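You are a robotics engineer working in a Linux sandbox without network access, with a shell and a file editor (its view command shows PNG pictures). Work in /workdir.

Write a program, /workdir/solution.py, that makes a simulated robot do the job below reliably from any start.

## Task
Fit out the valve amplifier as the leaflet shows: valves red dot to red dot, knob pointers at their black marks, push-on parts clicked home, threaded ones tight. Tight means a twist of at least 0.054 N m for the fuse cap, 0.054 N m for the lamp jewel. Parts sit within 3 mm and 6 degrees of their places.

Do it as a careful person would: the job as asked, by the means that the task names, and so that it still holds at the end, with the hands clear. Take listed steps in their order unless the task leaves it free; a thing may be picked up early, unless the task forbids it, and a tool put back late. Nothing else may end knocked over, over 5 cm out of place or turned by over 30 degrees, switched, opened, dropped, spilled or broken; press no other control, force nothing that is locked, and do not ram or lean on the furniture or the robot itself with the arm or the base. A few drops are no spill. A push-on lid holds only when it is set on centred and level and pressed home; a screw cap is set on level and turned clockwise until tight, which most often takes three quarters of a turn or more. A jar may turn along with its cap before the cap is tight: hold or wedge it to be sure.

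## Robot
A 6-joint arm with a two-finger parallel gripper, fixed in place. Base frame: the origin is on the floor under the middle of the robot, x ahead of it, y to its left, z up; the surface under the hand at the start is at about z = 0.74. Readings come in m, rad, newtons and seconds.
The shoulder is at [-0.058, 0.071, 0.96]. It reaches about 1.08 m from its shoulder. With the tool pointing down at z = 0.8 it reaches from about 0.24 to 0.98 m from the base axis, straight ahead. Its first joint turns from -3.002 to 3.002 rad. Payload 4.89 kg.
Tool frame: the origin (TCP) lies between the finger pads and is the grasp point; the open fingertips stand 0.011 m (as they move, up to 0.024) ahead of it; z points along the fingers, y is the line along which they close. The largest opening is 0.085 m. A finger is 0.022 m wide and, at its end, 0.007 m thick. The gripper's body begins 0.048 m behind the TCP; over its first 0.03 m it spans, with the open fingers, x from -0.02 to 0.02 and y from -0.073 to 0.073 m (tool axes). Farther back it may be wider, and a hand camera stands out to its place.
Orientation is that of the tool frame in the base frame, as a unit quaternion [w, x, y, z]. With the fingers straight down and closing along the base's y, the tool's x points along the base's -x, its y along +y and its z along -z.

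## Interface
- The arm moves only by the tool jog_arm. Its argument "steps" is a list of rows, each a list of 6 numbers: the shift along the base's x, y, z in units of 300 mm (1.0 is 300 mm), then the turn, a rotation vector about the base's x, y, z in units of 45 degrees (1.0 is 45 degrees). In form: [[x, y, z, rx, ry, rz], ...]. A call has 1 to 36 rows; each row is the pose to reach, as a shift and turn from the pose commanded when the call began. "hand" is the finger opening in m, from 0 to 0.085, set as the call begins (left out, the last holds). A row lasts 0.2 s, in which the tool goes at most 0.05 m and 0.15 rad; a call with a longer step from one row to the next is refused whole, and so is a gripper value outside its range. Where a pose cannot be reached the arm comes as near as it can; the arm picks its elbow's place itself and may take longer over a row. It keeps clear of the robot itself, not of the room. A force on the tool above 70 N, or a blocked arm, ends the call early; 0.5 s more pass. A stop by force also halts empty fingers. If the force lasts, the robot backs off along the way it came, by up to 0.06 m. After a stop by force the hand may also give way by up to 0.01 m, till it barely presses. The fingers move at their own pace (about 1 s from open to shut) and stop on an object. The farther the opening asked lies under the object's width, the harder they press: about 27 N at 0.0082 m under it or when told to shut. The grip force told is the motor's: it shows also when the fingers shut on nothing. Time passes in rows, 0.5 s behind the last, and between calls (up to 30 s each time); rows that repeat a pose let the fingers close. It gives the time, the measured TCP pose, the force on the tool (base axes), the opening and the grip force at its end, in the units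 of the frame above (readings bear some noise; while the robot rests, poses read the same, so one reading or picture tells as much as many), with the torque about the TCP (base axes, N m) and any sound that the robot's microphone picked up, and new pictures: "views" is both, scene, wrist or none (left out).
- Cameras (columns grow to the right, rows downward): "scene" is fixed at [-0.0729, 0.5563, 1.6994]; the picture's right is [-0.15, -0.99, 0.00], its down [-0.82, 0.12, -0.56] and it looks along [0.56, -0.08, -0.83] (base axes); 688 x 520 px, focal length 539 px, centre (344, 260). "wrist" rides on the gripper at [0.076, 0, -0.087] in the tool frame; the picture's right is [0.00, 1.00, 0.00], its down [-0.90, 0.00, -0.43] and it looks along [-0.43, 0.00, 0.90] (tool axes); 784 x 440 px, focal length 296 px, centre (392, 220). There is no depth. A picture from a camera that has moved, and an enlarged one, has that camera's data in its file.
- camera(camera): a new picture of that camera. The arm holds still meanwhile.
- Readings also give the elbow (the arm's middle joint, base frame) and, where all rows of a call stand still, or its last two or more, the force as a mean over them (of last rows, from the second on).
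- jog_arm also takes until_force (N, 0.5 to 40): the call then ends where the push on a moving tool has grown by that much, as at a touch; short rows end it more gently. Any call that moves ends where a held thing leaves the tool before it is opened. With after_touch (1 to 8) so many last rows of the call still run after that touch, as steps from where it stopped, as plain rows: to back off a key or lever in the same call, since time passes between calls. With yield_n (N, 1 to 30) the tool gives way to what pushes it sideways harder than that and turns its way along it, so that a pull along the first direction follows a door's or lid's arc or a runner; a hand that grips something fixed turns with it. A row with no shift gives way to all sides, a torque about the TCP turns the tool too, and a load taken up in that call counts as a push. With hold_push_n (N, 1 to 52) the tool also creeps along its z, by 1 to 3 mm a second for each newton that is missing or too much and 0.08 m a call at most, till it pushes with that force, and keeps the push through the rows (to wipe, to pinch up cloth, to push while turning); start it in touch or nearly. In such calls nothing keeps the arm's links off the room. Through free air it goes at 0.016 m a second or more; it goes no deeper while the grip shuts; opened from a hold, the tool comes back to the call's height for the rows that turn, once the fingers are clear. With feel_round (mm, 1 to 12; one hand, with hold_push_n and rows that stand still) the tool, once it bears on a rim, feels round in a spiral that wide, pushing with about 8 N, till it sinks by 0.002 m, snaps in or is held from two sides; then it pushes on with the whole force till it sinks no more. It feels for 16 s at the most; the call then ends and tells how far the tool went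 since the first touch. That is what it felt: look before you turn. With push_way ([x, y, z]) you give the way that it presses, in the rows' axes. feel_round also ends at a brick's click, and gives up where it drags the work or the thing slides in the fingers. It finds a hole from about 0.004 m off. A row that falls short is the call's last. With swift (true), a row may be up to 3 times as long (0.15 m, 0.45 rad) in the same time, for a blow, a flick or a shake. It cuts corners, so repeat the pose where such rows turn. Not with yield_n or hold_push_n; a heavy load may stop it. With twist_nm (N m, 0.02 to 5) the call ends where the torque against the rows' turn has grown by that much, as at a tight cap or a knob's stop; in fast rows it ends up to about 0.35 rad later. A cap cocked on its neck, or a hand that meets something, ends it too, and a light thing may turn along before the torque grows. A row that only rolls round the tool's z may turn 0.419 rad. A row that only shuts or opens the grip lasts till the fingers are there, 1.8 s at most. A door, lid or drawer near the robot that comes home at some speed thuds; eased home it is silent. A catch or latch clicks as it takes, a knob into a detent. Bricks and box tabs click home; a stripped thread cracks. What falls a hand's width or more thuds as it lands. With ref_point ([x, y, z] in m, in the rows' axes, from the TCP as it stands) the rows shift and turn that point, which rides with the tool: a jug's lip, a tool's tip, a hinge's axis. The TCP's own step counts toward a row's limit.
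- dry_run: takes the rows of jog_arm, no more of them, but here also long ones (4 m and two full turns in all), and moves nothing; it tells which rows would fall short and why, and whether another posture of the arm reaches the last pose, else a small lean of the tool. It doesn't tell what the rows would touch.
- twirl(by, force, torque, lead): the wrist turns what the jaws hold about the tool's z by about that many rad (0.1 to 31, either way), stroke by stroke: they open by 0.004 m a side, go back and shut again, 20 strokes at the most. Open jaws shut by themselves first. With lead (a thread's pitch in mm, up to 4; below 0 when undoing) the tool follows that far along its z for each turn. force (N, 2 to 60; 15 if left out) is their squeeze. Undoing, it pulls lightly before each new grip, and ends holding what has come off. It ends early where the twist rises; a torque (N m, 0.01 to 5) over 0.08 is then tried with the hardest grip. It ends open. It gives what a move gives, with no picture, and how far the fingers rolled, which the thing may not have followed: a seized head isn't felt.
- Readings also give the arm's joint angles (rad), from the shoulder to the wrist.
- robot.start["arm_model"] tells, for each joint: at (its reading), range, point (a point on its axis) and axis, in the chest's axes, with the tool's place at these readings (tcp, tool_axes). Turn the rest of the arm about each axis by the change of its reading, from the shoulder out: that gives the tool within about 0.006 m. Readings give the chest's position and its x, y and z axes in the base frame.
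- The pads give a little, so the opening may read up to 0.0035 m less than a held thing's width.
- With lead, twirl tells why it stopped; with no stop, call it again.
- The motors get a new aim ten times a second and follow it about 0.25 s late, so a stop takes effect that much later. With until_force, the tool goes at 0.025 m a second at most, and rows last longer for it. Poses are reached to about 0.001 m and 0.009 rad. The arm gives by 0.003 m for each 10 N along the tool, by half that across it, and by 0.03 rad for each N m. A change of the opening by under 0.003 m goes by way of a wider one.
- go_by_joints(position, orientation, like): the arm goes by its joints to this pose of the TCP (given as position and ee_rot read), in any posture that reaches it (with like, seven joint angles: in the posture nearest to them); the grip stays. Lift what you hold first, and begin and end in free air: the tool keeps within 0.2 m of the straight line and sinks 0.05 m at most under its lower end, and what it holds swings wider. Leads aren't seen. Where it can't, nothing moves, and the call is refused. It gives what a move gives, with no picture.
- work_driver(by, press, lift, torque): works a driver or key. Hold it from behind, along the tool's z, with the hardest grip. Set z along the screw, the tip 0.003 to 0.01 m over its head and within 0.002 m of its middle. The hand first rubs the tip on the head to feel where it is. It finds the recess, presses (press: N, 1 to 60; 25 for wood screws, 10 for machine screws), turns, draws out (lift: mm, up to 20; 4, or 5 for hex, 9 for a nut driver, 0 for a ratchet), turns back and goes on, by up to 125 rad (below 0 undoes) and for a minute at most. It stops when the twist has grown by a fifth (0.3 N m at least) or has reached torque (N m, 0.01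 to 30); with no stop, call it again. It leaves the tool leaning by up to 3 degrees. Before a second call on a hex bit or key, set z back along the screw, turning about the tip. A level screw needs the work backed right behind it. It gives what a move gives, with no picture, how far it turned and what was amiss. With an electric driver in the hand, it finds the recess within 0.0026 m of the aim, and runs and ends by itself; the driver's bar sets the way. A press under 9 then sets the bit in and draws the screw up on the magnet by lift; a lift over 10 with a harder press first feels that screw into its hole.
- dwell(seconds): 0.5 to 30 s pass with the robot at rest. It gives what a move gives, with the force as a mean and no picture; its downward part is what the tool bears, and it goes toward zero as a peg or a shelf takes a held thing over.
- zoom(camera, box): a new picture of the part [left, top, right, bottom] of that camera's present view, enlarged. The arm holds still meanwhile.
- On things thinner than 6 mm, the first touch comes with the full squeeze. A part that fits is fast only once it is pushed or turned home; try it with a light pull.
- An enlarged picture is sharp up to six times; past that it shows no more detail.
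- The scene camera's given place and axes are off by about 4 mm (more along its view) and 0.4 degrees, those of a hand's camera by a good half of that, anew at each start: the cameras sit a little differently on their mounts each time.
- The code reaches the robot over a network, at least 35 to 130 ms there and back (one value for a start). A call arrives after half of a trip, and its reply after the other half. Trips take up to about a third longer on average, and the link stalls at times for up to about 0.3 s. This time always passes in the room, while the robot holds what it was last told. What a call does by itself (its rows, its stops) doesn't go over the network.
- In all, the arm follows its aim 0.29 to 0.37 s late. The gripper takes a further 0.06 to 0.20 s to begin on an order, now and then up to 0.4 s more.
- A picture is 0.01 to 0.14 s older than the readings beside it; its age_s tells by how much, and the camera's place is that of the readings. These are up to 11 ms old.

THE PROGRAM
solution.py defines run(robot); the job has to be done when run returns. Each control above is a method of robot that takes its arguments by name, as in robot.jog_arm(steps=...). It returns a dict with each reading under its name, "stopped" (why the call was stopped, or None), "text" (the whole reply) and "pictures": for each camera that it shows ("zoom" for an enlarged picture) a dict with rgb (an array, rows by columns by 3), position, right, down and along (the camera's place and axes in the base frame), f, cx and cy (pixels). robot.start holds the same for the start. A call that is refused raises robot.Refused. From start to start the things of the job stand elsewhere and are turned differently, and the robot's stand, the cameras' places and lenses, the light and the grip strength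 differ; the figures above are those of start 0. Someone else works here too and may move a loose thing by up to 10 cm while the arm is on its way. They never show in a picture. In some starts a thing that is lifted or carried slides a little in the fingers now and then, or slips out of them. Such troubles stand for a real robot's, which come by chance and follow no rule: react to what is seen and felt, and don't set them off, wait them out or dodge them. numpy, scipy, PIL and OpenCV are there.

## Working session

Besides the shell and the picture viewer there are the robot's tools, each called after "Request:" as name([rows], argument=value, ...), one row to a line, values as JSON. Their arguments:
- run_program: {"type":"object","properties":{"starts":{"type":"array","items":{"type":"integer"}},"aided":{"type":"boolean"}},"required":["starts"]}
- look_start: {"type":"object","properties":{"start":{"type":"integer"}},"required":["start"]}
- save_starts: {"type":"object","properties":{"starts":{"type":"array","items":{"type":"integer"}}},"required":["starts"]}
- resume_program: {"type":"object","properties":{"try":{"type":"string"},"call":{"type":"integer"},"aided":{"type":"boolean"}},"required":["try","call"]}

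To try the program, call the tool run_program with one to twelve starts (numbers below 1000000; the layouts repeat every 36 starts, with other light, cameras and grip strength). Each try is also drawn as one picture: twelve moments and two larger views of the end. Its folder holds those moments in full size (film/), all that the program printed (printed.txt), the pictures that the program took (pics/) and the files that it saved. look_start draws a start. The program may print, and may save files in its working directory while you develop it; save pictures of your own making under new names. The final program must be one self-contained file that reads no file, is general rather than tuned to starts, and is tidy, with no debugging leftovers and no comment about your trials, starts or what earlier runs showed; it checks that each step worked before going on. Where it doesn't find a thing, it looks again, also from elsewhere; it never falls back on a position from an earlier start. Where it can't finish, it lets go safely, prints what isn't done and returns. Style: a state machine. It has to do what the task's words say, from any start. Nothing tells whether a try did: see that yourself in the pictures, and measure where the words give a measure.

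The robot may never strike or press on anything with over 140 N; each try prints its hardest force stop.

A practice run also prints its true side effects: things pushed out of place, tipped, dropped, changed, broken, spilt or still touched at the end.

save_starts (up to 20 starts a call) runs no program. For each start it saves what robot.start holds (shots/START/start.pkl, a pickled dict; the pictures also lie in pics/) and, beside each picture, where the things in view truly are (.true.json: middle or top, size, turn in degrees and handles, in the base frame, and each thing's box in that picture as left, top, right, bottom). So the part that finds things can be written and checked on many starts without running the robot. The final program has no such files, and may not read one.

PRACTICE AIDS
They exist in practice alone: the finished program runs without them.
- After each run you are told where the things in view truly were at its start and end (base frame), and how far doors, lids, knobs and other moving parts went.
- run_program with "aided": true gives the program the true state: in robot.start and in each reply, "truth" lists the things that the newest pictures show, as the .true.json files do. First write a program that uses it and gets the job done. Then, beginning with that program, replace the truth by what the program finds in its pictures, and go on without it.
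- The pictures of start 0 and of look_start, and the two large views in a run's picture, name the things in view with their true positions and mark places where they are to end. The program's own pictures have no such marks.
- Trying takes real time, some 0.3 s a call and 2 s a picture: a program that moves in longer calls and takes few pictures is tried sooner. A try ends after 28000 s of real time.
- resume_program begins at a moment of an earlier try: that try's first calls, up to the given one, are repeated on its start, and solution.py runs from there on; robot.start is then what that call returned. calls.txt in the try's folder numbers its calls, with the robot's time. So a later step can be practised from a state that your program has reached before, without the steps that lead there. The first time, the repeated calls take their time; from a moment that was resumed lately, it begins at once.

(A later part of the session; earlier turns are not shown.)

```bash
cd /workdir; cat dev/src/00_head.py dev/src/10_geometry.py dev/src/20_world.py
```

```text
"""Fits out the valve amplifier in the order of its leaflet.

The hand camera finds the table and the chassis and is calibrated on the chassis' six red dots.  Each part is then
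measured from close by, gripped in a way that suits both where it stands and where it goes, checked in the hand,
felt into its place, and checked again.  Lengths are in metres and angles in radians, in the robot's base frame.
"""
from dataclasses import dataclass, field, replace
from functools import partial

import cv2
import numpy as np
from scipy import ndimage
from scipy.optimize import least_squares
from scipy.spatial.transform import Rotation

MM = 0.001
UP = np.array([0.0, 0.0, 1.0])
TABLE_Z = 0.740
DECK_Z = TABLE_Z + 57.3 * MM
HOLDER_Z = TABLE_Z + 26 * MM
TABLE_COLOUR = np.array([71, 40.5, 35.7])


@dataclass(frozen=True)
class Kind:
    """The shape of one sort of part.  Heights count from the part's foot."""
    name: str
    radius: float
    height: float
    width: float  # between the pads when gripped
    grip: tuple  # lowest and highest point of the wall that the pads hold
    rim: float  # height of the foot over the deck where it first meets its socket
    seat: float  # height of the foot over the deck when it is home
    push: float  # force that seats it
    keyed: bool = False
    threaded: bool = False


def kind_in_mm(name, radius, height, width, grip, rim, seat, push, **flags):
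    return Kind(name, radius * MM, height * MM, width * MM, (grip[0] * MM, grip[1] * MM), rim * MM, seat * MM,
                push, **flags)


SMALL = kind_in_mm("small valve", 10.5, 52, 21, (25, 42), 23.6, 2.7, 14, keyed=True)
SHIELD = kind_in_mm("valve shield", 14.5, 58, 29, (28, 56), 54, 4.7, 10)
OUTPUT = kind_in_mm("output valve", 16, 84, 28.4, (44, 70), 14.7, 1.7, 12, keyed=True)
RECTIFIER = kind_in_mm("rectifier valve", 16, 102, 31, (58, 86), 14.7, 1.7, 12, keyed=True)
FUSE = kind_in_mm("glass fuse", 3, 32, 6.3, (24, 32), 21.5, 0.7, 4)
CAP = kind_in_mm("fuse cap", 9, 22, 17.5, (7, 22), 32.7, 17.7, 4, threaded=True)
JEWEL = kind_in_mm("lamp jewel", 10, 17, 19.9, (3, 11), 14, 8, 4, threaded=True)
KNOB = kind_in_mm("pointer knob", 17.5, 15, 12.2, (5, 15), 13.5, 3.7, 8, keyed=True)

# The chassis in its own frame: x along the row of valves, y toward the transformers.
CHASSIS_HALF = np.array([200, 95]) * MM
DOTS = np.array([[x, -30] for x in (-160, -105, -50, 20, 85, 150)]) * MM
VALVE_ROW, CONTROL_ROW = -7.2, -67.1
STEPS = [(kind, np.array([x, y]) * MM) for kind, y, xs in (
    (SMALL, VALVE_ROW, (-160, -105, -50)), (SHIELD, VALVE_ROW, (-160, -105, -50)), (OUTPUT, VALVE_ROW, (20, 85)),
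    (RECTIFIER, VALVE_ROW, (150,)), (FUSE, CONTROL_ROW, (75,)), (CAP, CONTROL_ROW, (75,)),
    (JEWEL, CONTROL_ROW, (150,)), (KNOB, CONTROL_ROW, (-132, -77, -22))) for x in xs]
POSTS = np.array(  # x, y, radius, height of what stands on the bare deck
    [(x, VALVE_ROW, 12.4, 23.6) for x in (-160, -105, -50)] + [(x, VALVE_ROW, 16, 14.7) for x in (20, 85, 150)]
    + [(x, CONTROL_ROW, 3, 13) for x in (-132, -77, -22)]
    + [(75, CONTROL_ROW, 9, 14), (75, CONTROL_ROW, 5.5, 21.5), (150, CONTROL_ROW, 10, 4.5),
       (150, CONTROL_ROW, 7, 14)]) * MM
TRANSFORMERS = np.array([(-115, 66, 25, 27, 73), (25, 66, 40, 27, 73), (141, 66, 49, 27, 73)]) * MM  # x, y, half sizes, height


# ---------------------------------------------------------------------------------------------------------------------
# Geometry.  A hand pose is [x, y, z, yaw, tilt]: the fingers lean by tilt toward the heading yaw and close across it.

CAMERA_PLACE = np.array([0.076, 0, -0.087])
CAMERA_AXES = np.array([[0, 1, 0], [-0.903, 0, -0.430], [-0.430, 0, 0.903]]).T  # right, down, along


def wrap(angle):
    return (angle + np.pi) % (2 * np.pi) - np.pi


def unit(v):
    return v / np.linalg.norm(v, axis=-1, keepdims=True)


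def heading(yaw):
    return np.stack([np.cos(yaw), np.sin(yaw), np.zeros_like(yaw)], -1)


def bearing(v):
    return np.arctan2(v[..., 1], v[..., 0])


def spin(yaw):
    """Rotation about the vertical."""
    return np.array([[np.cos(yaw), -np.sin(yaw), 0], [np.sin(yaw), np.cos(yaw), 0], [0, 0, 1]])


def tool_axes(poses):
    """Rotation matrices of hand poses."""
    ahead, tilt = heading(poses[..., 3]), poses[..., 4:5]
    z = np.sin(tilt) * ahead - np.cos(tilt) * UP
    y = np.cross(UP, ahead)
    return np.stack([np.cross(y, z), y, z], -1)


def raised(poses, height):
    return poses + np.array([0, 0, height, 0, 0])


def shifted(pose, shift):
    return pose + np.r_[shift, 0, 0]


def turned(pose, centre, angles):
    """The pose turned by each angle about the vertical through centre."""
    return np.array([np.r_[centre + spin(a) @ (pose[:3] - centre), pose[3] + a, pose[4]] for a in angles])


def between(a, b, step, turn):
    """Evenly spaced poses from a (left out) to b."""
    n = max(1.0, np.linalg.norm(b[:3] - a[:3]) / step, np.linalg.norm(b[3:] - a[3:]) / turn)
    return np.linspace(a, b, int(np.ceil(n - 1e-6)) + 1)[1:]


@dataclass
class Frame:
    """A level frame."""
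    origin: np.ndarray
    yaw: float

    def world(self, xy, z):
        xy = np.asarray(xy, float)
        flat = self.origin[:2] + xy @ spin(self.yaw)[:2, :2].T
        return np.concatenate([flat, np.broadcast_to(z, xy.shape[:-1])[..., None]], -1)

    def local(self, points):
        return (points[..., :2] - self.origin[:2]) @ spin(self.yaw)[:2, :2]


def level_grid(frame, half, step, z):
    """Points on a level rectangle, rows along the frame's y and columns along its x."""
    x, y = (np.arange(-round(h / step), round(h / step) + 1) * step for h in np.broadcast_to(half, 2))
    return frame.world(np.stack(np.meshgrid(x, y), -1), z)


def fingertip(opening):
    """How far the fingertips stand ahead of the TCP."""
    link = 57.15 * MM
    return 24 * MM - link * (1 - np.sqrt(1 - (opening / 2 / link - 0.09) ** 2))


def hand_spheres(opening):
    """Spheres (x, y, z, radius in the tool frame) that cover the gripper and its camera."""
    h, t = opening / 2 / MM, fingertip(opening) / MM
    knuckle, crank = np.array([h + 25, t - 45.5]), np.array([58, -63 - h / 2])
    side = [(x, h + y, t, 0) for x in (-11, -5.5, 0, 5.5, 11) for y in (0, 7.5)]
    side += [(x, h + 3.75, t - z, 3.9) for x in (-7.3, 0, 7.3) for z in (4, 12, 22, 33)]
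    side += [(x, h + 10, t - z, 4.2) for x in (-3.5, 3.5) for z in (11, 20, 29, 38)]
    side += [(x, h + 15, t - 43, 7) for x in (-7, 7)]
    side += [(x, *(knuckle + k * (crank - knuckle)), 7.5) for x in (-7, 7) for k in (0, 0.25, 0.5, 0.75, 1)]
    side += [(x, h + 7, t - 45, 6.5) for x in (-13, 13)]
    side += [(0, 42, -84, 20), (0, 22, -80, 24), (-41, 12, -96, 15), (-41, 12, -110, 15)]
    middle = [(0, 0, -70, 22), (80, 0, -99.5, 23), (55, 0, -112, 16)] + [(0, 0, z, 41) for z in range(-125, -250, -30)]
    return np.array(side + [(x, -y, z, r) for x, y, z, r in side] + middle) * MM


class Kinematics:
    """Closed-form model of the arm in its elbow-up posture."""
    UPPER, FORE, SIDE, WRIST, HAND = 0.425, 0.392, 0.134, 0.1, 0.242
    REACH, ROLL = 0.813, 2.89
    MAST = np.array([-0.13, -0.17])  # from the shoulder to the upright of the robot's own stand

    def __init__(self, start):
        self.shoulder = np.array(start["chest position"]) + start["arm_model"]["point"][0]
        self.barred = []  # places of the wrist that the robot has refused

    def wrist(self, poses):
        return poses[..., :3] - self.HAND * tool_axes(poses)[..., 2]

    def solve(self, poses, leeway=0):
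        """Whether the poses are in reach, the wrist's roll there, and spheres that cover wrist and forearm.

        With a leeway of 1 the limits are those for passing through, which are a little wider than those for working.
        """
        axes, centre = tool_axes(poses), self.wrist(poses)
        x, z = axes[..., 0], axes[..., 2]
        radius, hand_radius = (np.linalg.norm((p - self.shoulder)[:, :2], axis=1) for p in (centre, poses[:, :3]))
        turn = bearing(centre - self.shoulder) - np.arcsin(np.minimum(1, self.SIDE / radius))
        ahead = heading(turn)
        left = np.cross(UP, ahead)
        back = unit(np.cross(left, z))
        roll = np.arctan2(np.sum(np.cross(back, x) * z, 1), np.sum(back * x, 1))
        knee = centre + self.WRIST * back
        end = knee - self.SIDE * left
        along, height = np.sum((end - self.shoulder) * ahead, 1), end[:, 2] - self.shoulder[2]
        span = np.hypot(along, height)
        bend = np.clip((self.UPPER ** 2 + span ** 2 - self.FORE ** 2) / (2 * self.UPPER * span), -1, 1)
        rise = np.arctan2(height, along) + np.arccos(bend)
        lean = self.UPPER * np.cos(rise)
        elbow = self.shoulder + lean[:, None] * ahead + self.UPPER * np.sin(rise)[:, None] * UP
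        off_mast = [np.linalg.norm((p - self.shoulder)[:, :2] - self.MAST, axis=1) - 0.17 for p in (centre, end)]
        off_mast += [0.3 * (turn + 1.85), lean + 0.085 - 0.15 * np.maximum(turn - 1.25, 0)]  # forearm and elbow
        off_barred = [np.linalg.norm(centre - place, axis=1) - 0.025 for place in self.barred]
        off_body = np.min([span - 0.18, radius - 0.3, hand_radius - 0.25, *off_mast, *off_barred], 0)
        ok = ((span < self.REACH + 3 * MM * leeway) & (off_body > 5 * MM * (1 - leeway))
              & (abs(roll) < self.ROLL + 0.06 * leeway))
        points = [centre - 0.05 * back, centre, knee + 0.05 * back, knee - 0.07 * left, end, end - 0.05 * left]
        points += [end + k * (elbow - end) for k in (0.2, 0.4, 0.6)]
        return ok, roll, np.stack(points, 1)

    def unwound(self, poses):
        """The same poses with their yaw on the side of the wrist's stop where the arm really is."""
        poses = np.array(poses, float, ndmin=2)
        _, roll, _ = self.solve(poses)
        guess = bearing(poses[:, :3] - self.shoulder) - roll
        poses[:, 3] = guess + wrap(poses[:, 3] - guess)
        return poses


# ---------------------------------------------------------------------------------------------------------------------
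# What stands in the room, and how near the arm comes to it.

@dataclass(eq=False)
class Part:
    kind: Kind
    foot: np.ndarray
    axis: np.ndarray = field(default_factory=UP.copy)  # from the foot to the top
    yaw: float = 0.0  # of an upright keyed part; equals the chassis' yaw when it is fitted
    fitted: bool = False

    @property
    def upright(self):
        return self.axis[2] > 0.9

    @property
    def middle(self):
        return self.foot + self.axis * self.kind.height / 2

    def spheres(self):
        """Spheres (x, y, z, radius) that fill the part."""
        ends = min(self.kind.radius, self.kind.height / 2)
        heights = np.linspace(ends, self.kind.height - ends, 4)
        return np.c_[self.foot + heights[:, None] * self.axis, np.full(4, self.kind.radius)]


def corner_gap(a, b):
    """Signed distance to a shape, from the signed distances to two of its bounds at right angles."""
    return np.hypot(np.maximum(a, 0), np.maximum(b, 0)) + np.minimum(np.maximum(a, b), 0)


def box_gap(frame, half, top, points):
    x, y = (abs(frame.local(points)) - half).T
    return corner_gap(corner_gap(x, y), points[:, 2] - top)


def rod_gap(foot, axis, radius, length, points):
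    offset = points - foot
    along = offset @ axis
    side = np.sqrt(np.maximum(np.einsum("ij,ij->i", offset, offset) - along ** 2, 0))
    return corner_gap(side - radius, np.maximum(-along, along - length))


class World:
    """The table's frame has x pointing away from the robot.  Walls are assumed along its three far edges."""
    HOLDER_HALF = np.array([95, 28]) * MM
    EASEL_HALF, EASEL_HEIGHT, EASEL_SLOPE = np.array([0.097, 0.21]), 0.265, np.radians(63)

    def __init__(self, kinematics):
        self.kinematics = kinematics
        self.table = self.table_half = self.chassis = self.easel = None
        self.holders, self.parts = [], []

    def move_chassis(self, chassis):
        """Gives the chassis a new place.  What is fitted goes with it."""
        for part in self.parts:
            if part.fitted:
                part.foot, part.yaw = chassis.world(self.chassis.local(part.foot), part.foot[2]), chassis.yaw
        self.chassis = chassis

    def under(self, part):
        """The fitted parts that this one goes over."""
        return [other for other in self.parts
                if other.fitted and np.linalg.norm((other.foot - part.foot)[:2]) < 10 * MM]

    def easel_gap(self, points):
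        ahead = self.easel.local(points)[:, 0] + self.EASEL_HALF[0]
        slope = (points[:, 2] - TABLE_Z) * np.cos(self.EASEL_SLOPE) - ahead * np.sin(self.EASEL_SLOPE)
        return np.maximum(slope, box_gap(self.easel, self.EASEL_HALF, TABLE_Z + self.EASEL_HEIGHT, points)) - 8 * MM

    def solids(self, skip):
        """Each thing on the table, grown by the doubt about its place: (middle, extent, top, distance function)."""
        def box(frame, half, top):
            return frame.origin, np.hypot(*half), top, partial(box_gap, frame, half, top)

        def rod(foot, axis, radius, length):
            return (foot + axis * length / 2, radius + length / 2 * np.hypot(*axis[:2]),
                    foot[2] + max(0, length * axis[2]) + radius, partial(rod_gap, foot, axis, radius, length))

        if self.easel:
            yield self.easel.origin, 0.25, TABLE_Z + self.EASEL_HEIGHT, self.easel_gap
        if self.chassis:
            yield box(self.chassis, CHASSIS_HALF + 1 * MM, DECK_Z)
            for x, y, half_x, half_y, height in TRANSFORMERS:
                yield box(Frame(self.chassis.world((x, y), 0), self.chassis.yaw), (half_x, half_y), DECK_Z + height)
            for x, y, radius, height in POSTS:
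                yield rod(self.chassis.world((x, y), DECK_Z), UP, radius, height)
        for holder in self.holders:
            yield box(holder, self.HOLDER_HALF + 2 * MM, HOLDER_Z)
        for part in self.parts:
            if part not in skip:
                doubt = 0 if part.fitted else 2 * MM
                yield rod(part.foot, part.axis, part.kind.radius + doubt, part.kind.height + doubt)

    def gap(self, points, radii, skip=(), far=30 * MM):
        """Distance from spheres to the nearest thing on the table or wall, up to far."""
        gap = np.full(len(points), far)
        if self.table:
            u, v = self.table.local(points).T
            gap = np.minimum(gap, np.minimum(self.table_half[0] - u, self.table_half[1] - abs(v)) - radii)
        x, y, z = points.T.copy()
        bottom, span = z - radii - far, radii + far
        for middle, extent, top, distance in self.solids(skip):
            near = np.flatnonzero((abs(x - middle[0]) < span + extent) & (bottom < top))
            near = near[abs(y[near] - middle[1]) < span[near] + extent]
            if len(near):
                gap[near] = np.minimum(gap[near], distance(points[near]) - radii[near])
        return gap

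    def clearance(self, poses, opening, skip=(), load=None, leeway=0):
        """Least distance of arm, hand and load (spheres in the tool frame) at each pose; -1 when out of reach."""
        ok, _, arm = self.kinematics.solve(poses, leeway)
        spheres = hand_spheres(opening) if load is None else np.vstack([hand_spheres(opening), load])
        hand = poses[ok, None, :3] + spheres[:, :3] @ tool_axes(poses[ok]).transpose(0, 2, 1)
        points = np.concatenate([hand, arm[ok]], 1).reshape(-1, 3)
        radii = np.r_[spheres[:, 3], np.full(arm.shape[1], 0.05)]
        every = np.tile(radii, ok.sum())
        over_table = points[:, 2] - every - TABLE_Z
        gap = np.minimum(self.gap(points, every, skip), np.where(over_table > 0.7 * MM, over_table, -0.1))
        result = np.full(len(poses), -1.0)
        result[ok] = gap.reshape(-1, len(radii)).min(1)
        return result

    def path_clearance(self, waypoints, opening, skip=(), load=None):
        poses = np.vstack([waypoints[0]] + [between(a, b, 12 * MM, 0.1) for a, b in zip(waypoints, waypoints[1:])])
        ok, roll, _ = self.kinematics.solve(poses, 1)
        if not ok[1:].all() or abs(np.diff(roll)).max() > 1:
            return -1.0
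        return self.clearance(poses[1:], opening, skip, load, 1).min()
```

```bash
cd /workdir; cat dev/src/30_plan.py dev/src/40_arm.py
```

```text
# ---------------------------------------------------------------------------------------------------------------------
# Planning: grips, viewpoints and routes.

PAD_HALF = 11 * MM
ROOMS = np.array([(10, 0.7), (5, 0.7), (4, -1.5)]) * MM  # how much wider than a part the fingers open; least clearance
STROKE_SLACK = 6 * MM  # how much wider they open between the strokes that turn a thread
TILTS = np.radians([0, 8, -8, 16, -16, 24, -24, 32, -32, 40, -40, 48, -48])
YAWS = np.radians(np.arange(0, 360, 10))


@dataclass
class Grip:
    """A hand pose relative to an upright part: the TCP lies reach ahead of the part's axis and height over its foot."""
    yaw: float
    tilt: float
    reach: float
    height: float
    width: float
    offset: float = 0.0  # of the gripped middle, toward a knob's pointer
    cost: float = 0.0

    def pose(self, part):
        yaw = part.yaw + self.yaw
        tcp = part.foot + self.reach * heading(yaw) + self.offset * heading(part.yaw + np.pi / 2) + self.height * UP
        return np.r_[tcp, yaw, self.tilt]


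@dataclass
class Transfer:
    """One move of a part: the hand's poses where it grips and where it lets go, and the part as it is left."""
    pick: np.ndarray
    place: np.ndarray
    width: float
    result: Part
    cost: float = 0.0

    def ending_at(self, spot, angle):
        """The same transfer, leaving the part turned by angle with its middle over this spot of the table."""
        part = self.result
        shift = np.r_[(spot - part.middle)[:2], TABLE_Z + (0 if part.upright else part.kind.radius) - part.foot[2]]
        foot = part.middle + spin(angle) @ (part.foot - part.middle) + shift
        return replace(self, place=shifted(turned(self.place, part.middle, [angle])[0], shift),
                       result=Part(part.kind, foot, spin(angle) @ part.axis, part.yaw + angle))


def make_grip(kind, yaw, tilt, width=None, offset=0.0, cost=0.0):
    """The grip whose lowest pad corner is at the lower end of the wall, with the part's axis well inside the pads."""
    width = width or kind.width
    lean, side = abs(tilt), np.copysign(1, tilt)
    level = min(0.6 * (kind.grip[1] - kind.grip[0]), 12 * MM)
    far = 2 * PAD_HALF / np.cos(lean) - level * np.tan(lean)
    corner = (min(far, level / max(np.tan(lean), 1e-6)) - level * np.tan(lean)) / 2
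    tip = fingertip(width)
    return Grip(yaw, tilt, side * (PAD_HALF * np.cos(lean) - tip * np.sin(lean) - corner),
                kind.grip[0] + PAD_HALF * np.sin(lean) + tip * np.cos(lean), width, offset, cost + 3 * lean)


def grips_for(kind):
    if kind is not KNOB:
        return [make_grip(kind, yaw, tilt) for tilt in TILTS for yaw in YAWS]
    across = [make_grip(kind, yaw, tilt) for tilt in TILTS for yaw in (0.5 * np.pi, 1.5 * np.pi)]
    return across + [make_grip(kind, yaw, tilt, 30 * MM, 2.4 * MM, 3) for tilt in TILTS for yaw in (0, np.pi)]


def upright_transfers(part):
    """Ways to hold an upright part, each leaving it as it stands."""
    return [Transfer(grip.pose(part), grip.pose(part), grip.width, part, grip.cost) for grip in grips_for(part.kind)]


def lying_transfers(part, stand_up):
    """Ways to hold a part that lies.  To stand it up, the hand leans toward its top and makes a quarter turn."""
    kind, tip = part.kind, fingertip(part.kind.width)
    standing, transfers = Part(kind, part.foot, yaw=bearing(part.axis)), []
    for tilt in np.radians([45, 55, 35, 62, 28] if stand_up else [0, 18, -18, 35, -35]):
        lift = max(1.2 * MM, kind.radius - 13 * MM) + PAD_HALF * abs(np.sin(tilt)) + tip * np.cos(tilt) - kind.radius
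        for along in (0.2, 0.4, 0.6):
            height = kind.grip[0] + along * (kind.grip[1] - kind.grip[0]) + tip * np.sin(tilt)
            for side in (-1, 1):
                pick = np.r_[part.foot + height * part.axis + lift * UP, bearing(-side * part.axis), side * tilt]
                if stand_up:
                    place = Grip(0, side * (tilt - np.pi / 2), side * lift, height, kind.width).pose(standing)
                    cost = 3 * abs(tilt - np.pi / 4) + abs(along - 0.4)
                    transfers.append(Transfer(pick, place, kind.width, standing, cost))
                else:
                    transfers.append(Transfer(pick, pick, kind.width, part, 3 * abs(tilt) + along))
    return transfers


def rise_for(part):
    """How far the hand must rise before it may move sideways, with this part or after leaving it."""
    kind = part.kind
    if not part.upright:
        return 50 * MM
    return max(kind.height - kind.grip[0], kind.rim - kind.seat if part.fitted else HOLDER_Z - part.foot[2]) + 25 * MM


class Planner:
    def __init__(self, world):
        self.world, self.kinematics = world, world.kinematics
        self.slack, self.margin = ROOMS[0]

    def column_costs(self, poses, widths, rise, skip):
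        """Cost of going straight down to each pose from rise above it, with the fingers shut or a little open."""
        poses, widths, clearance = np.array(poses), np.broadcast_to(widths, len(poses)), np.ones(len(poses))
        for width in set(widths):
            for height, slack in [(0, 0), (rise, self.slack)] + [(h, self.slack) for h in np.arange(0, rise, 0.017)]:
                ok = (clearance > self.margin) & (widths == width)
                clearance[ok] = np.minimum(
                    clearance[ok], self.world.clearance(raised(poses[ok], height), width + slack, skip))
        return np.where(clearance > self.margin, 4 * MM / (np.maximum(clearance - self.margin, 0) + 1.7 * MM), np.inf)

    def pick_costs(self, part, transfers, skip):
        costs = self.column_costs([t.pick for t in transfers], [t.width for t in transfers], rise_for(part), skip)
        return costs + [transfer.cost for transfer in transfers]

    def next_transfer(self, part, fitted):
        """The transfer that fits a part, else one that brings it nearer to that; None if there is no room for any."""
        def can_be_fitted(moved):
            return self.direct(moved, fitted, (part,))

        def can_be_stood_up(moved):
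            return self.pick_costs(moved, lying_transfers(moved, True), (part,)).min() < 3

        for self.slack, self.margin in ROOMS:
            if part.upright:
                transfer = can_be_fitted(part) or self.staging(part, upright_transfers(part), can_be_fitted)
            else:
                transfer = (self.staging(part, lying_transfers(part, True))
                            or self.staging(part, lying_transfers(part, False), can_be_stood_up))
            if transfer:
                return transfer
        return None

    def direct(self, part, fitted, skip):
        """The best transfer of an upright part straight to its seat, or None."""
        here, there = upright_transfers(part), upright_transfers(fitted)
        pick, skip = self.pick_costs(part, here, skip), (*skip, *self.world.under(fitted))
        place = self.pick_costs(fitted, there, skip)
        if part.kind.threaded:
            place += 6 / (0.2 + self.turning_room(there, skip))
        if part.kind.keyed:
            first = second = np.argmin(pick + place)
        else:
            by_tilt = pick.reshape(len(TILTS), -1), place.reshape(len(TILTS), -1)
            row = np.argmin(by_tilt[0].min(1) + by_tilt[1].min(1))
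            first, second = (row * len(YAWS) + np.argmin(costs[row]) for costs in by_tilt)
        if not np.isfinite(pick[first] + place[second]):
            return None
        return replace(there[second], pick=here[first].pick)

    def turning_room(self, transfers, skip):
        """For each tilt and yaw, the angle (up to a quarter turn each way) through which the hand can turn there."""
        poses = np.array([transfer.place for transfer in transfers])
        free = self.world.clearance(poses, transfers[0].width + STROKE_SLACK, skip).reshape(len(TILTS), -1) > 1.5 * MM
        steps = sum(np.cumprod([np.roll(free, sign * k, 1) for k in range(10)], 0).sum(0) for sign in (-1, 1))
        return np.maximum(steps - 2, 0).ravel() * YAWS[1]

    def turning_window(self, pose, centre, opening, skip):
        """How far the hand can turn about the vertical through centre: (clockwise, counterclockwise)."""
        limits = []
        for sign in (-1, 1):
            clear = self.world.clearance(turned(pose, centre, sign * 0.03 * np.arange(1, 80)), opening, skip) > 1.5 * MM
            limits.append(0.03 * np.sum(np.cumprod(clear)))
        return limits

    def free_spots(self, part):
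        """Roomy places on the table within easy reach, the best first."""
        world = self.world
        spots = level_grid(world.table, world.table_half - 0.08, 0.02, TABLE_Z).reshape(-1, 3)
        radius = np.linalg.norm((spots - self.kinematics.shoulder)[:, :2], axis=1)
        room = world.gap(spots + 5 * MM * UP, np.zeros(len(spots)), (part,), far=0.09)
        score = room - 0.5 * np.maximum(0, abs(radius - 0.58) - 0.14)
        score -= 0.02 * np.linalg.norm(spots - part.middle, axis=1)
        order, chosen = np.argsort(-score), []
        for spot in spots[order[room[order] > part.kind.radius + 15 * MM]]:
            if len(chosen) < 6 and all(np.linalg.norm(spot - other) > 0.05 for other in chosen):
                chosen.append(spot)
        return chosen

    def staging(self, part, transfers, useful=lambda moved: True):
        """The best of these transfers, made to end at a free spot where the part is left in a useful way; or None."""
        costs = self.pick_costs(part, transfers, (part,))
        for index in np.argsort(costs)[:min(4, np.isfinite(costs).sum())]:
            transfer = self.set_aside(part, transfers[index], useful)
            if transfer:
                return transfer
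        return None

    def set_aside(self, part, transfer, useful=lambda moved: True):
        for spot in self.free_spots(part):
            options = [transfer.ending_at(spot, angle) for angle in YAWS[::2]]
            poses = np.array([option.place for option in options])
            costs = self.column_costs(poses, transfer.width, rise_for(options[0].result), (part,))
            costs += 0.2 * abs(self.kinematics.solve(poses)[1])
            for index in np.argsort(costs)[:np.isfinite(costs).sum()]:
                moved = options[index].result
                spheres = moved.spheres()
                if self.world.gap(spheres[:, :3], spheres[:, 3], (part,)).min() > 10 * MM and useful(moved):
                    return options[index]
        return None

    def roomy_place(self):
        """A point high over the table where the arm is far from all its limits."""
        shoulder = self.kinematics.shoulder
        return shoulder + 0.58 * heading(bearing(self.world.table.origin - shoulder)) + 0.2 * UP

    def route(self, start, goal, opening, skip=(), load=None):
        """Waypoints from start to goal that keep clear of everything, as low and short as may be; else None."""
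        start, goal = self.kinematics.unwound([start, goal])
        ends = self.world.clearance(np.array([start, goal]), opening, skip, load, leeway=1)
        wanted = min(20 * MM, 0.8 * ends[ends > -1].min(initial=1))
        best, best_clearance = None, min(0, wanted) - 1 * MM
        for waypoints in self.routes(start, goal):
            clearance = self.world.path_clearance([start, *waypoints, goal], opening, skip, load)
            if clearance >= wanted:
                return [*waypoints, goal]
            if clearance > best_clearance:
                best, best_clearance = [*waypoints, goal], clearance
        return best

    def routes(self, start, goal):
        """Lists of waypoints to try: straight, over the top, by way of a roomy hub, and lastly by scattered poses."""
        def at(pose, z, xy=None):
            return np.r_[pose[:2] if xy is None else xy, z, pose[3:]]

        yield []
        heights = max(start[2], goal[2]) + np.array([0, 0.03, 0.06, 0.1, 0.15, 0.22])
        for z in heights:
            yield [at(start, z), at(goal, z)]
        shoulder, middle = self.kinematics.shoulder, (start + goal) / 2
        hubs = [shoulder + radius * heading(bearing(point - shoulder)) for radius in (0.55, 0.42, 0.7)
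                for point in (middle[:3], goal[:3], start[:3], self.world.table.origin)]
        for z in np.r_[heights[1:5], 1.1, 1.2]:
            for hub in hubs:
                for turn in ([middle], [start, goal]):
                    for rise in (1, 0.4, 0):
                        yield [at(start, start[2] + rise * max(0, z - start[2])),
                               *(at(pose, z, hub[:2]) for pose in turn),
                               at(goal, goal[2] + rise * max(0, z - goal[2]))]
        scatter = np.random.default_rng(0)
        for _ in range(400):
            hub = at(middle * (1, 1, 1, 1, 0), scatter.uniform(1, 1.2), hubs[scatter.integers(len(hubs))][:2])
            out, back = (end + (hub - end) * scatter.uniform(0, 1, 5) * scatter.uniform() for end in (start, goal))
            yield [out, hub, back]

    def viewpoint(self, target, distance, direction, yaw, opening, yaw_weight):
        """A clear pose whose camera sees target from about this distance and direction, with about this yaw."""
        home = unit((self.kinematics.shoulder - target) * [1, 1, 0])
        ways = unit(direction + np.outer([0, 0.2, 0.45, 0.8], home))
        grid = np.meshgrid(YAWS, np.radians([-36, -24, -12, 0, 12, 24, 36]), [1, 1.25, 1.6, 2.1], range(len(ways)))
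        yaws, tilts, scales, way = (values.ravel() for values in grid)
        poses = np.c_[target + ways[way] * (distance * scales)[:, None], yaws, tilts]
        axes = tool_axes(poses)
        poses[:, :3] -= axes @ CAMERA_PLACE
        ray = np.einsum("nij,ni->nj", axes @ CAMERA_AXES, -ways[way])
        across, down = np.arctan2(ray[:, 0], ray[:, 2]), np.arctan2(ray[:, 1], ray[:, 2])
        cost = (abs(down + 0.27) + 0.5 * abs(across) + 0.5 * abs(tilts) + 1.2 * (scales - 1) + 0.8 * way
                + yaw_weight * abs(wrap(yaws - yaw)) + np.maximum(abs(self.kinematics.solve(poses)[1]) - 2.6, 0))
        order = [i for i in np.argsort(cost) if abs(across[i]) < 0.6 and -0.5 < down[i] < -0.02]
        for batch in np.array_split(order, len(order) // 60 + 1):
            clear = self.world.clearance(poses[batch], opening) > 18 * MM
            if clear.any():
                return poses[batch][np.argmax(clear)]
        return None


# ---------------------------------------------------------------------------------------------------------------------
# Moving the arm.

class Trouble(Exception):
    """A step did not go as planned."""


class Arm:
    """Rows count from the pose last commanded, so that pose is tracked here as the aim."""

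    def __init__(self, robot, kinematics):
        self.robot, self.kinematics, self.sounds = robot, kinematics, ""
        self.read(robot.start)
        self.opening = self.width
        self.aim, self.aim_axes = self.pose, self.axes

    def read(self, reply):
        w, x, y, z = reply["ee_rot"]
        self.position, self.axes = np.array(reply["position"]), Rotation.from_quat([x, y, z, w]).as_matrix()
        yaw = bearing(self.axes[:, 1]) - np.pi / 2
        tilt = np.arctan2(self.axes[:, 2] @ heading(yaw), -self.axes[2, 2])
        self.pose = self.kinematics.unwound(np.r_[self.position, yaw, tilt])[0]
        self.force = np.array(reply.get("mean force") or reply["force"])
        self.torque, self.width = np.array(reply["ft_torque"]), reply["grip_width"]
        self.stopped, self.text = reply.get("stopped"), reply["text"]
        self.sounds += "".join(line for line in self.text.splitlines() if line.startswith("heard"))

    def jog(self, poses, hold=0, hand=None, **options):
        """One call through these poses, standing still for hold more rows.  Tells whether it ran to its end."""
        poses = np.vstack([poses, np.repeat([poses[-1]], hold, 0)])
        turns = Rotation.from_matrix(tool_axes(poses) @ self.aim_axes.T).as_rotvec()
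        rows = np.c_[(poses[:, :3] - self.aim[:3]) / 0.3, turns / (np.pi / 4)].round(6)
        if hand is not None:
            self.opening = options["hand"] = float(np.clip(hand, 0, 0.085))
        self.read(self.robot.jog_arm(steps=rows.tolist(), views="none", **options))
        if "meet the robot's body" in self.text:
            self.kinematics.barred.append(self.kinematics.wrist(self.pose))
        if "on the row's line" in self.text:
            path = np.linspace(self.aim, poses[-1], 200)
            self.aim = path[np.argmin(np.linalg.norm(path[:, :3] - self.position, axis=1))]
            self.aim_axes = tool_axes(self.aim)
            return False
        self.aim, self.aim_axes = poses[-1], tool_axes(poses[-1])
        if self.stopped or np.linalg.norm(self.position - self.aim[:3]) > 6 * MM:
            self.aim, self.aim_axes = self.pose, self.axes
            return False
        return True

    def near_aim(self, pose):
        """The same pose, with its yaw counted on from the aim's."""
        return np.r_[pose[:3], self.aim[3] + wrap(pose[3] - self.aim[3]), pose[4]]

    def line(self, goal, step=0.02, turn=0.1, **options):
        """A short straight move."""
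        goal = self.near_aim(goal)
        step = max(step, np.linalg.norm(goal[:3] - self.aim[:3]) / 30)
        return self.jog(between(self.aim, goal, step, turn), **options)

    def follow(self, waypoints, hand=None):
        """A move through free air that pauses at each corner."""
        self.aim = self.kinematics.unwound(self.aim)[0]
        rows, last = [], self.aim
        for waypoint in waypoints:
            if np.linalg.norm(waypoint - last) > 1e-4 or not rows:
                rows += [*between(last, waypoint, 0.04, 0.13), waypoint]
            last = waypoint
        while rows:
            count = sum(np.cumprod([np.linalg.norm(row[3:] - self.aim[3:]) < 2.7 for row in rows[:36]]))
            if not self.jog(np.array(rows[:count]), hand=hand):
                return False
            rows, hand = rows[count:], None
        return True

    def set_hand(self, opening):
        return self.jog(self.aim[None], hand=opening)

    def feel_round(self, push):
        """Feels in a small spiral for the way down and pushes on.  Tells whether the held part is then in a hole."""
        self.jog(self.aim[None], hold=2, hold_push_n=push, feel_round=3, push_way=[0, 0, -1])
        self.aim, self.aim_axes = self.pose, self.axes
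        return "held from two sides" in self.text
```

```bash
cd /workdir; cat dev/src/70_eyes.py; cat dev/rec.py dev/expC.py dev/build.sh
```

```text
# ---------------------------------------------------------------------------------------------------------------------
# Looking round.

class Eyes:
    """Takes the hand camera to where things can be seen, and keeps the world up to date."""

    def __init__(self, robot, arm, planner):
        self.robot, self.arm, self.planner, self.world = robot, arm, planner, planner.world
        self.lens, self.gains = np.zeros(7), np.ones(3)
        self.wide = robot.start["pictures"]["wrist"]

    def go(self, goal, opening=None):
        """Takes the empty hand to goal along a clear route."""
        arm = self.arm
        for _ in range(4):
            route = self.planner.route(arm.aim, goal, max(arm.opening, opening or 0))
            if route and arm.follow(route, hand=opening):
                return
            if route and arm.stopped:
                break
            arm.line(shifted(arm.aim, 0.04 * unit(self.planner.roomy_place() - arm.position)), until_force=6)
        raise Trouble("the hand could not get to its place")

    def zoom(self, point, margin, rows=View.FREE_ROWS):
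        """An enlarged picture of a point with a margin round it, as far as that is in sight."""
        arm, wide = self.arm, self.wide
        q = (point - arm.position - arm.axes @ CAMERA_PLACE) @ arm.axes @ CAMERA_AXES
        scale = wide["f"] / max(q[2], 0.05)
        at, size = scale * q[:2] + (wide["cx"], wide["cy"]), np.array([wide["rgb"].shape[1], rows])
        low, high = np.clip(at - scale * margin, 0, size - 40), np.clip(at + scale * margin, 40, size)
        picture = self.robot.zoom(camera="wrist", box=[int(v) for v in (*low, *high)])["pictures"]["zoom"]
        rows = int(picture["cy"] + (rows - wide["cy"]) * picture["f"] / wide["f"])
        return View(picture, self.lens, rows, self.gains)

    def look(self, target, distance, margin, direction=UP, yaw=None):
        """An enlarged picture of target from about this distance and direction, with about this yaw of the hand."""
        yaw, weight = (self.arm.aim[3], 0.1) if yaw is None else (yaw, 1.0)
        pose = self.planner.viewpoint(target, distance, unit(direction), yaw, self.arm.opening, weight)
        if pose is None:
            raise Trouble("there is no clear place to look from")
        self.go(pose)
        return self.zoom(target, margin)

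    def overview(self, attempt):
        """Finds the table, the leaflet's easel and the chassis from high above."""
        arm, world, base = self.arm, self.world, self.world.kinematics.shoulder
        scene = View(self.robot.start["pictures"]["scene"], np.zeros(7))
        seen = table_points([scene, View(self.wide, self.lens, View.FREE_ROWS)], base)
        middle = (seen.mean(0) if len(seen) else arm.position) - base
        ahead = bearing(middle)
        place = base + heading(ahead) * np.clip(np.hypot(*middle[:2]) - 0.2 + 0.06 * attempt, 0.5, 0.65)
        place[2] = TABLE_Z + 0.52 - 0.04 * attempt
        arm.follow([np.r_[place, arm.aim[3:]]], hand=0.04)
        pictures = []
        for turn, tilt in ((0, 0), (0.5, 0.35), (-0.5, 0.35)):
            arm.follow(world.kinematics.unwound(np.r_[place, ahead + turn, tilt]))
            pictures.append(self.robot.camera(camera="wrist")["pictures"]["wrist"])
        views = [View(picture, self.lens, View.FREE_ROWS) for picture in pictures]
        if len(table_points(views, base)) < 8000:
            raise Trouble("the table was not found")
        self.gains = white_balance(views)
        views = [View(picture, self.lens, View.FREE_ROWS, self.gains) for picture in pictures]
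        table = find_table(views, base)
        world.table, world.table_half = table
        world.easel, deck = find_easel(views, *table), find_deck(views, *table)
        if deck is None:
            raise Trouble("the chassis was not found")
        self.find_chassis(deck)

    def find_chassis(self, near):
        """Looks for the chassis near this point, from above and then from the sides."""
        for attempt in range(5):
            view = self.look(near, 0.42, 0.25, UP + 0.3 * (attempt > 0) * heading(attempt * np.pi / 2))
            chassis = find_chassis(view, near)
            if chassis:
                return self.world.move_chassis(chassis)
        raise Trouble("the chassis was not found")

    def calibrate(self):
        """Looks at the chassis' dots from many sides, and fits the chassis' place and the camera's errors to them."""
        world, views = self.world, []
        ahead = bearing(world.chassis.origin - world.kinematics.shoulder)
        for k, turn in enumerate(np.linspace(2.5, -2.5, 8)):
            target = world.chassis.world(((-0.105, 0.085)[k // 2 % 2], -0.03), DECK_Z)
            side = heading(world.chassis.yaw - np.pi / 2 + (-0.9, 0, 0.9)[k % 3])
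            views.append(self.look(target, (0.2, 0.3)[k % 2], (0.075, 0.15)[k % 2], UP + 0.3 * side, ahead + turn))
        for search in (18 * MM, 3 * MM):
            sightings = [sighting for view in views for sighting in dot_sightings(view, world.chassis, search)]
            if len(sightings) < 12:
                raise Trouble("too few of the chassis' dots were seen")
            world.chassis, miss = fit_chassis(sightings, world.chassis, self.lens)
        L('calibration', len(sightings), miss * 1000, self.lens * 1000)
        if miss > 0.4 * MM:
            raise Trouble("the camera could not be calibrated")

    def check_chassis(self, place):
        """Makes sure that the chassis still stands where it stood, near this place on it; else measures it anew."""
        def sightings_at(x, search):
            target = world.chassis.world((np.clip(x, -0.09, 0.08), -0.03), DECK_Z)
            view = self.look(target, 0.25, 0.11, UP + 0.25 * heading(world.chassis.yaw - np.pi / 2))
            return dot_sightings(view, world.chassis, search)

        world = self.world
        misses = [view.on_level(pixel, DECK_Z) - world.chassis.world(DOTS[index], DECK_Z)
                  for view, index, pixel in sightings_at(place[0], 6 * MM)]
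        L('   chassis', np.array(misses).reshape(-1, 3)[:, :2] * 1000)
        if len(misses) > 1 and np.linalg.norm(np.median(misses, 0)) < 0.35 * MM:
            return
        if len(misses) < 2:
            self.find_chassis(world.chassis.origin)
        sightings = [sighting for x in (-1, 0, 1) for sighting in sightings_at(x, 10 * MM)]
        if len({index for _, index, _ in sightings}) < 4:
            raise Trouble("too few of the chassis' dots were seen")
        world.move_chassis(fit_chassis(sightings, world.chassis)[0])
        L('   chassis moved', world.chassis.origin, world.chassis.yaw)

    def survey_views(self, slant):
        """Pictures that between them show each free spot of the table twice, and what may stand on it."""
        world, views = self.world, []
        spots = level_grid(world.table, world.table_half - 0.02, 0.03, TABLE_Z).reshape(-1, 3)
        spots = spots[(world.easel_gap(spots) > 0) & (box_gap(world.chassis, CHASSIS_HALF, DECK_Z, spots) > 0)]
        apart = np.linalg.norm(spots[:, None] - spots, axis=2)
        wanted, target = np.full(len(spots), 2), self.arm.position
        while np.sum(wanted ** 2) > 8 and len(views) < 24:
            best = np.argmax((apart < 0.13) @ wanted ** 2 / (1 + np.linalg.norm((spots - target)[:, :2], axis=1)))
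            target = spots[best]
            views.append(self.look(target, 0.4, 0.19, UP + slant * heading(2.4 * len(views))))
            seen = views[-1].shows(spots) & views[-1].shows(spots + 0.08 * UP) | (apart[best] < 0.08)
            wanted = np.maximum(wanted - seen, 0)
        return views

    def survey(self, kinds):
        """Finds the holders and the loose parts of these kinds, and looks again from other sides if one is missing."""
        world, views = self.world, []
        for slant in (0.12, 0.35):
            views += self.survey_views(slant)
            evidence = Evidence(views, world)
            world.holders = evidence.holders()
            loose = evidence.parts(kinds)
            world.parts = [part for part in world.parts if part.fitted] + loose
            L('survey', len(views), len(world.holders), len(loose), len(kinds))
            if len(loose) == len(kinds):
                return

    def measure(self, part):
        """The part as it shows from close above, tried from up to three places; None if it is not there."""
        for attempt in range(3):
            direction = UP + 0.15 * (attempt > 0) * heading(3.0 * attempt)
            if part.upright:
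                view = self.look(part.foot + part.kind.height * UP, 0.2, 0.03, direction)
                found = measure_upright(view, part)
            else:
                found = measure_lying(self.look(part.middle, 0.2, 0.07, direction), part)
            if found:
                return found
        return None

    def still_there(self, part):
        """A last look between the fingers before they go down."""
        view = self.zoom(part.middle, 0.05, self.wide["rgb"].shape[0])
        return not Evidence([view], self.world).gone(part)


# ================================================= DEV ONLY =========================================================
import pickle, time, traceback
LOG = open('log.txt', 'w')
def L(*a):
    print(*[np.round(x, 4).tolist() if isinstance(x, (np.ndarray, np.floating, float)) else x for x in a], file=LOG, flush=True)
KINDS = {k.name: k for k in (SMALL, SHIELD, OUTPUT, RECTIFIER, FUSE, CAP, JEWEL, KNOB)}
def extra(r):
    skip = ('time', 'position', 'ee_rot', 'force', 'ft_torque', 'grip_width', 'gripper_force', 'joint angles', 'elbow', 'chest', 'joints allow', 'mean force', 'stops so far', 'truth')
    return ' | '.join(l.split('; the commanded pose now')[0] for l in r['text'].split('\n') if l and not l.startswith(skip))
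BUDGET, T0 = 2100, time.time()
class OutOfTime(Exception): pass
class Rec:
    """Counts calls, keeps the truth and what each picture was for."""
    def __init__(s, robot):
        s.r, s.n, s.start, s.Refused = robot, 0, robot.start, robot.Refused
        s.pics, s.tag, s.truth, s.last, s.t = [], '', robot.start.get('truth', []), robot.start, 0
    def __getattr__(s, name):
        def call(**kw):
            if s.t > BUDGET or s.n > 1800 or time.time() - T0 > 1.1 * BUDGET + 500: raise OutOfTime()
            r = getattr(s.r, name)(**kw); s.n += 1
            if 'position' in r: s.last = r; s.t = r['time']
            if r.get('pictures'):
                s.truth = r.get('truth', [])
                for k, p in r['pictures'].items():
                    s.pics.append(dict(n=s.n, cam=k, tag=s.tag, truth=s.truth, meta={a: b for a, b in p.items() if a != 'rgb'},
                                       tool={a: s.last[a] for a in ('position', 'ee_rot', 'grip_width')}))
            if name != 'dry_run' and not r.get('pictures') and (r.get('stopped') or extra(r)): L('   call', s.n, 't', s.t, s.tag, extra(r))
            return r
        return call
    def save(s, **more):
        pickle.dump(dict(pics=s.pics, **more), open('rec.pkl', 'wb'))
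def part_of(t):
    k = KINDS[t['name']]; c = np.array(t['centre']); y = np.radians(t['yaw'])
    if t['tilt'] > 20: return Part(k, c - heading(y - np.pi / 2) * k.height / 2, heading(y - np.pi / 2))
    foot = np.r_[c[:2], t['foot_top_z'][0]]
    if k is KNOB: foot = foot - 0.0024 * heading(y + np.pi / 2)
    return Part(k, foot, yaw=y)
def seen_things(rec, first=0):
    th = {}
    for p in rec.pics[first:]:
        for t in p['truth']: th[(t['name'], tuple(t['centre']))] = t
    return list(th.values())
def part_of(t):
    k = KINDS[t['name']]; c = np.array(t['centre']); y = np.radians(t['yaw'])
    if t['tilt'] > 20: return Part(k, c - heading(y - np.pi / 2) * k.height / 2, heading(y - np.pi / 2))
    foot = np.r_[c[:2], t['foot_top_z'][0]]
    if k is KNOB: foot = foot - 0.0024 * heading(y + np.pi / 2)
    return Part(k, foot, yaw=y)
_survey = Eyes.survey
def survey(s, kinds):
    s.robot.tag = 'survey'; return _survey(s, kinds)
Eyes.survey = survey
_overview = Eyes.overview
def overview(s, a):
    s.robot.tag = 'overview'; _overview(s, a); s.robot.tag = 'calib'
Eyes.overview = overview
def run(robot):
    rec = Rec(robot); job = Job(rec); world = job.world
    try: job.run()
    except Exception:
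        L(traceback.format_exc()); print(traceback.format_exc()[-300:])
    rec.save(lens=job.eyes.lens, chassis=world.chassis and (world.chassis.origin, world.chassis.yaw), table=world.table and (world.table.origin, world.table.yaw, world.table_half), base=world.kinematics.shoulder)
#!/bin/bash
# build.sh [extra files...] : concatenates dev/src/*.py (+ extras) into solution.py
cd /workdir; cat dev/src/[0-8]*.py "$@" > solution.py; python3 -m py_compile solution.py && wc -l solution.py
```

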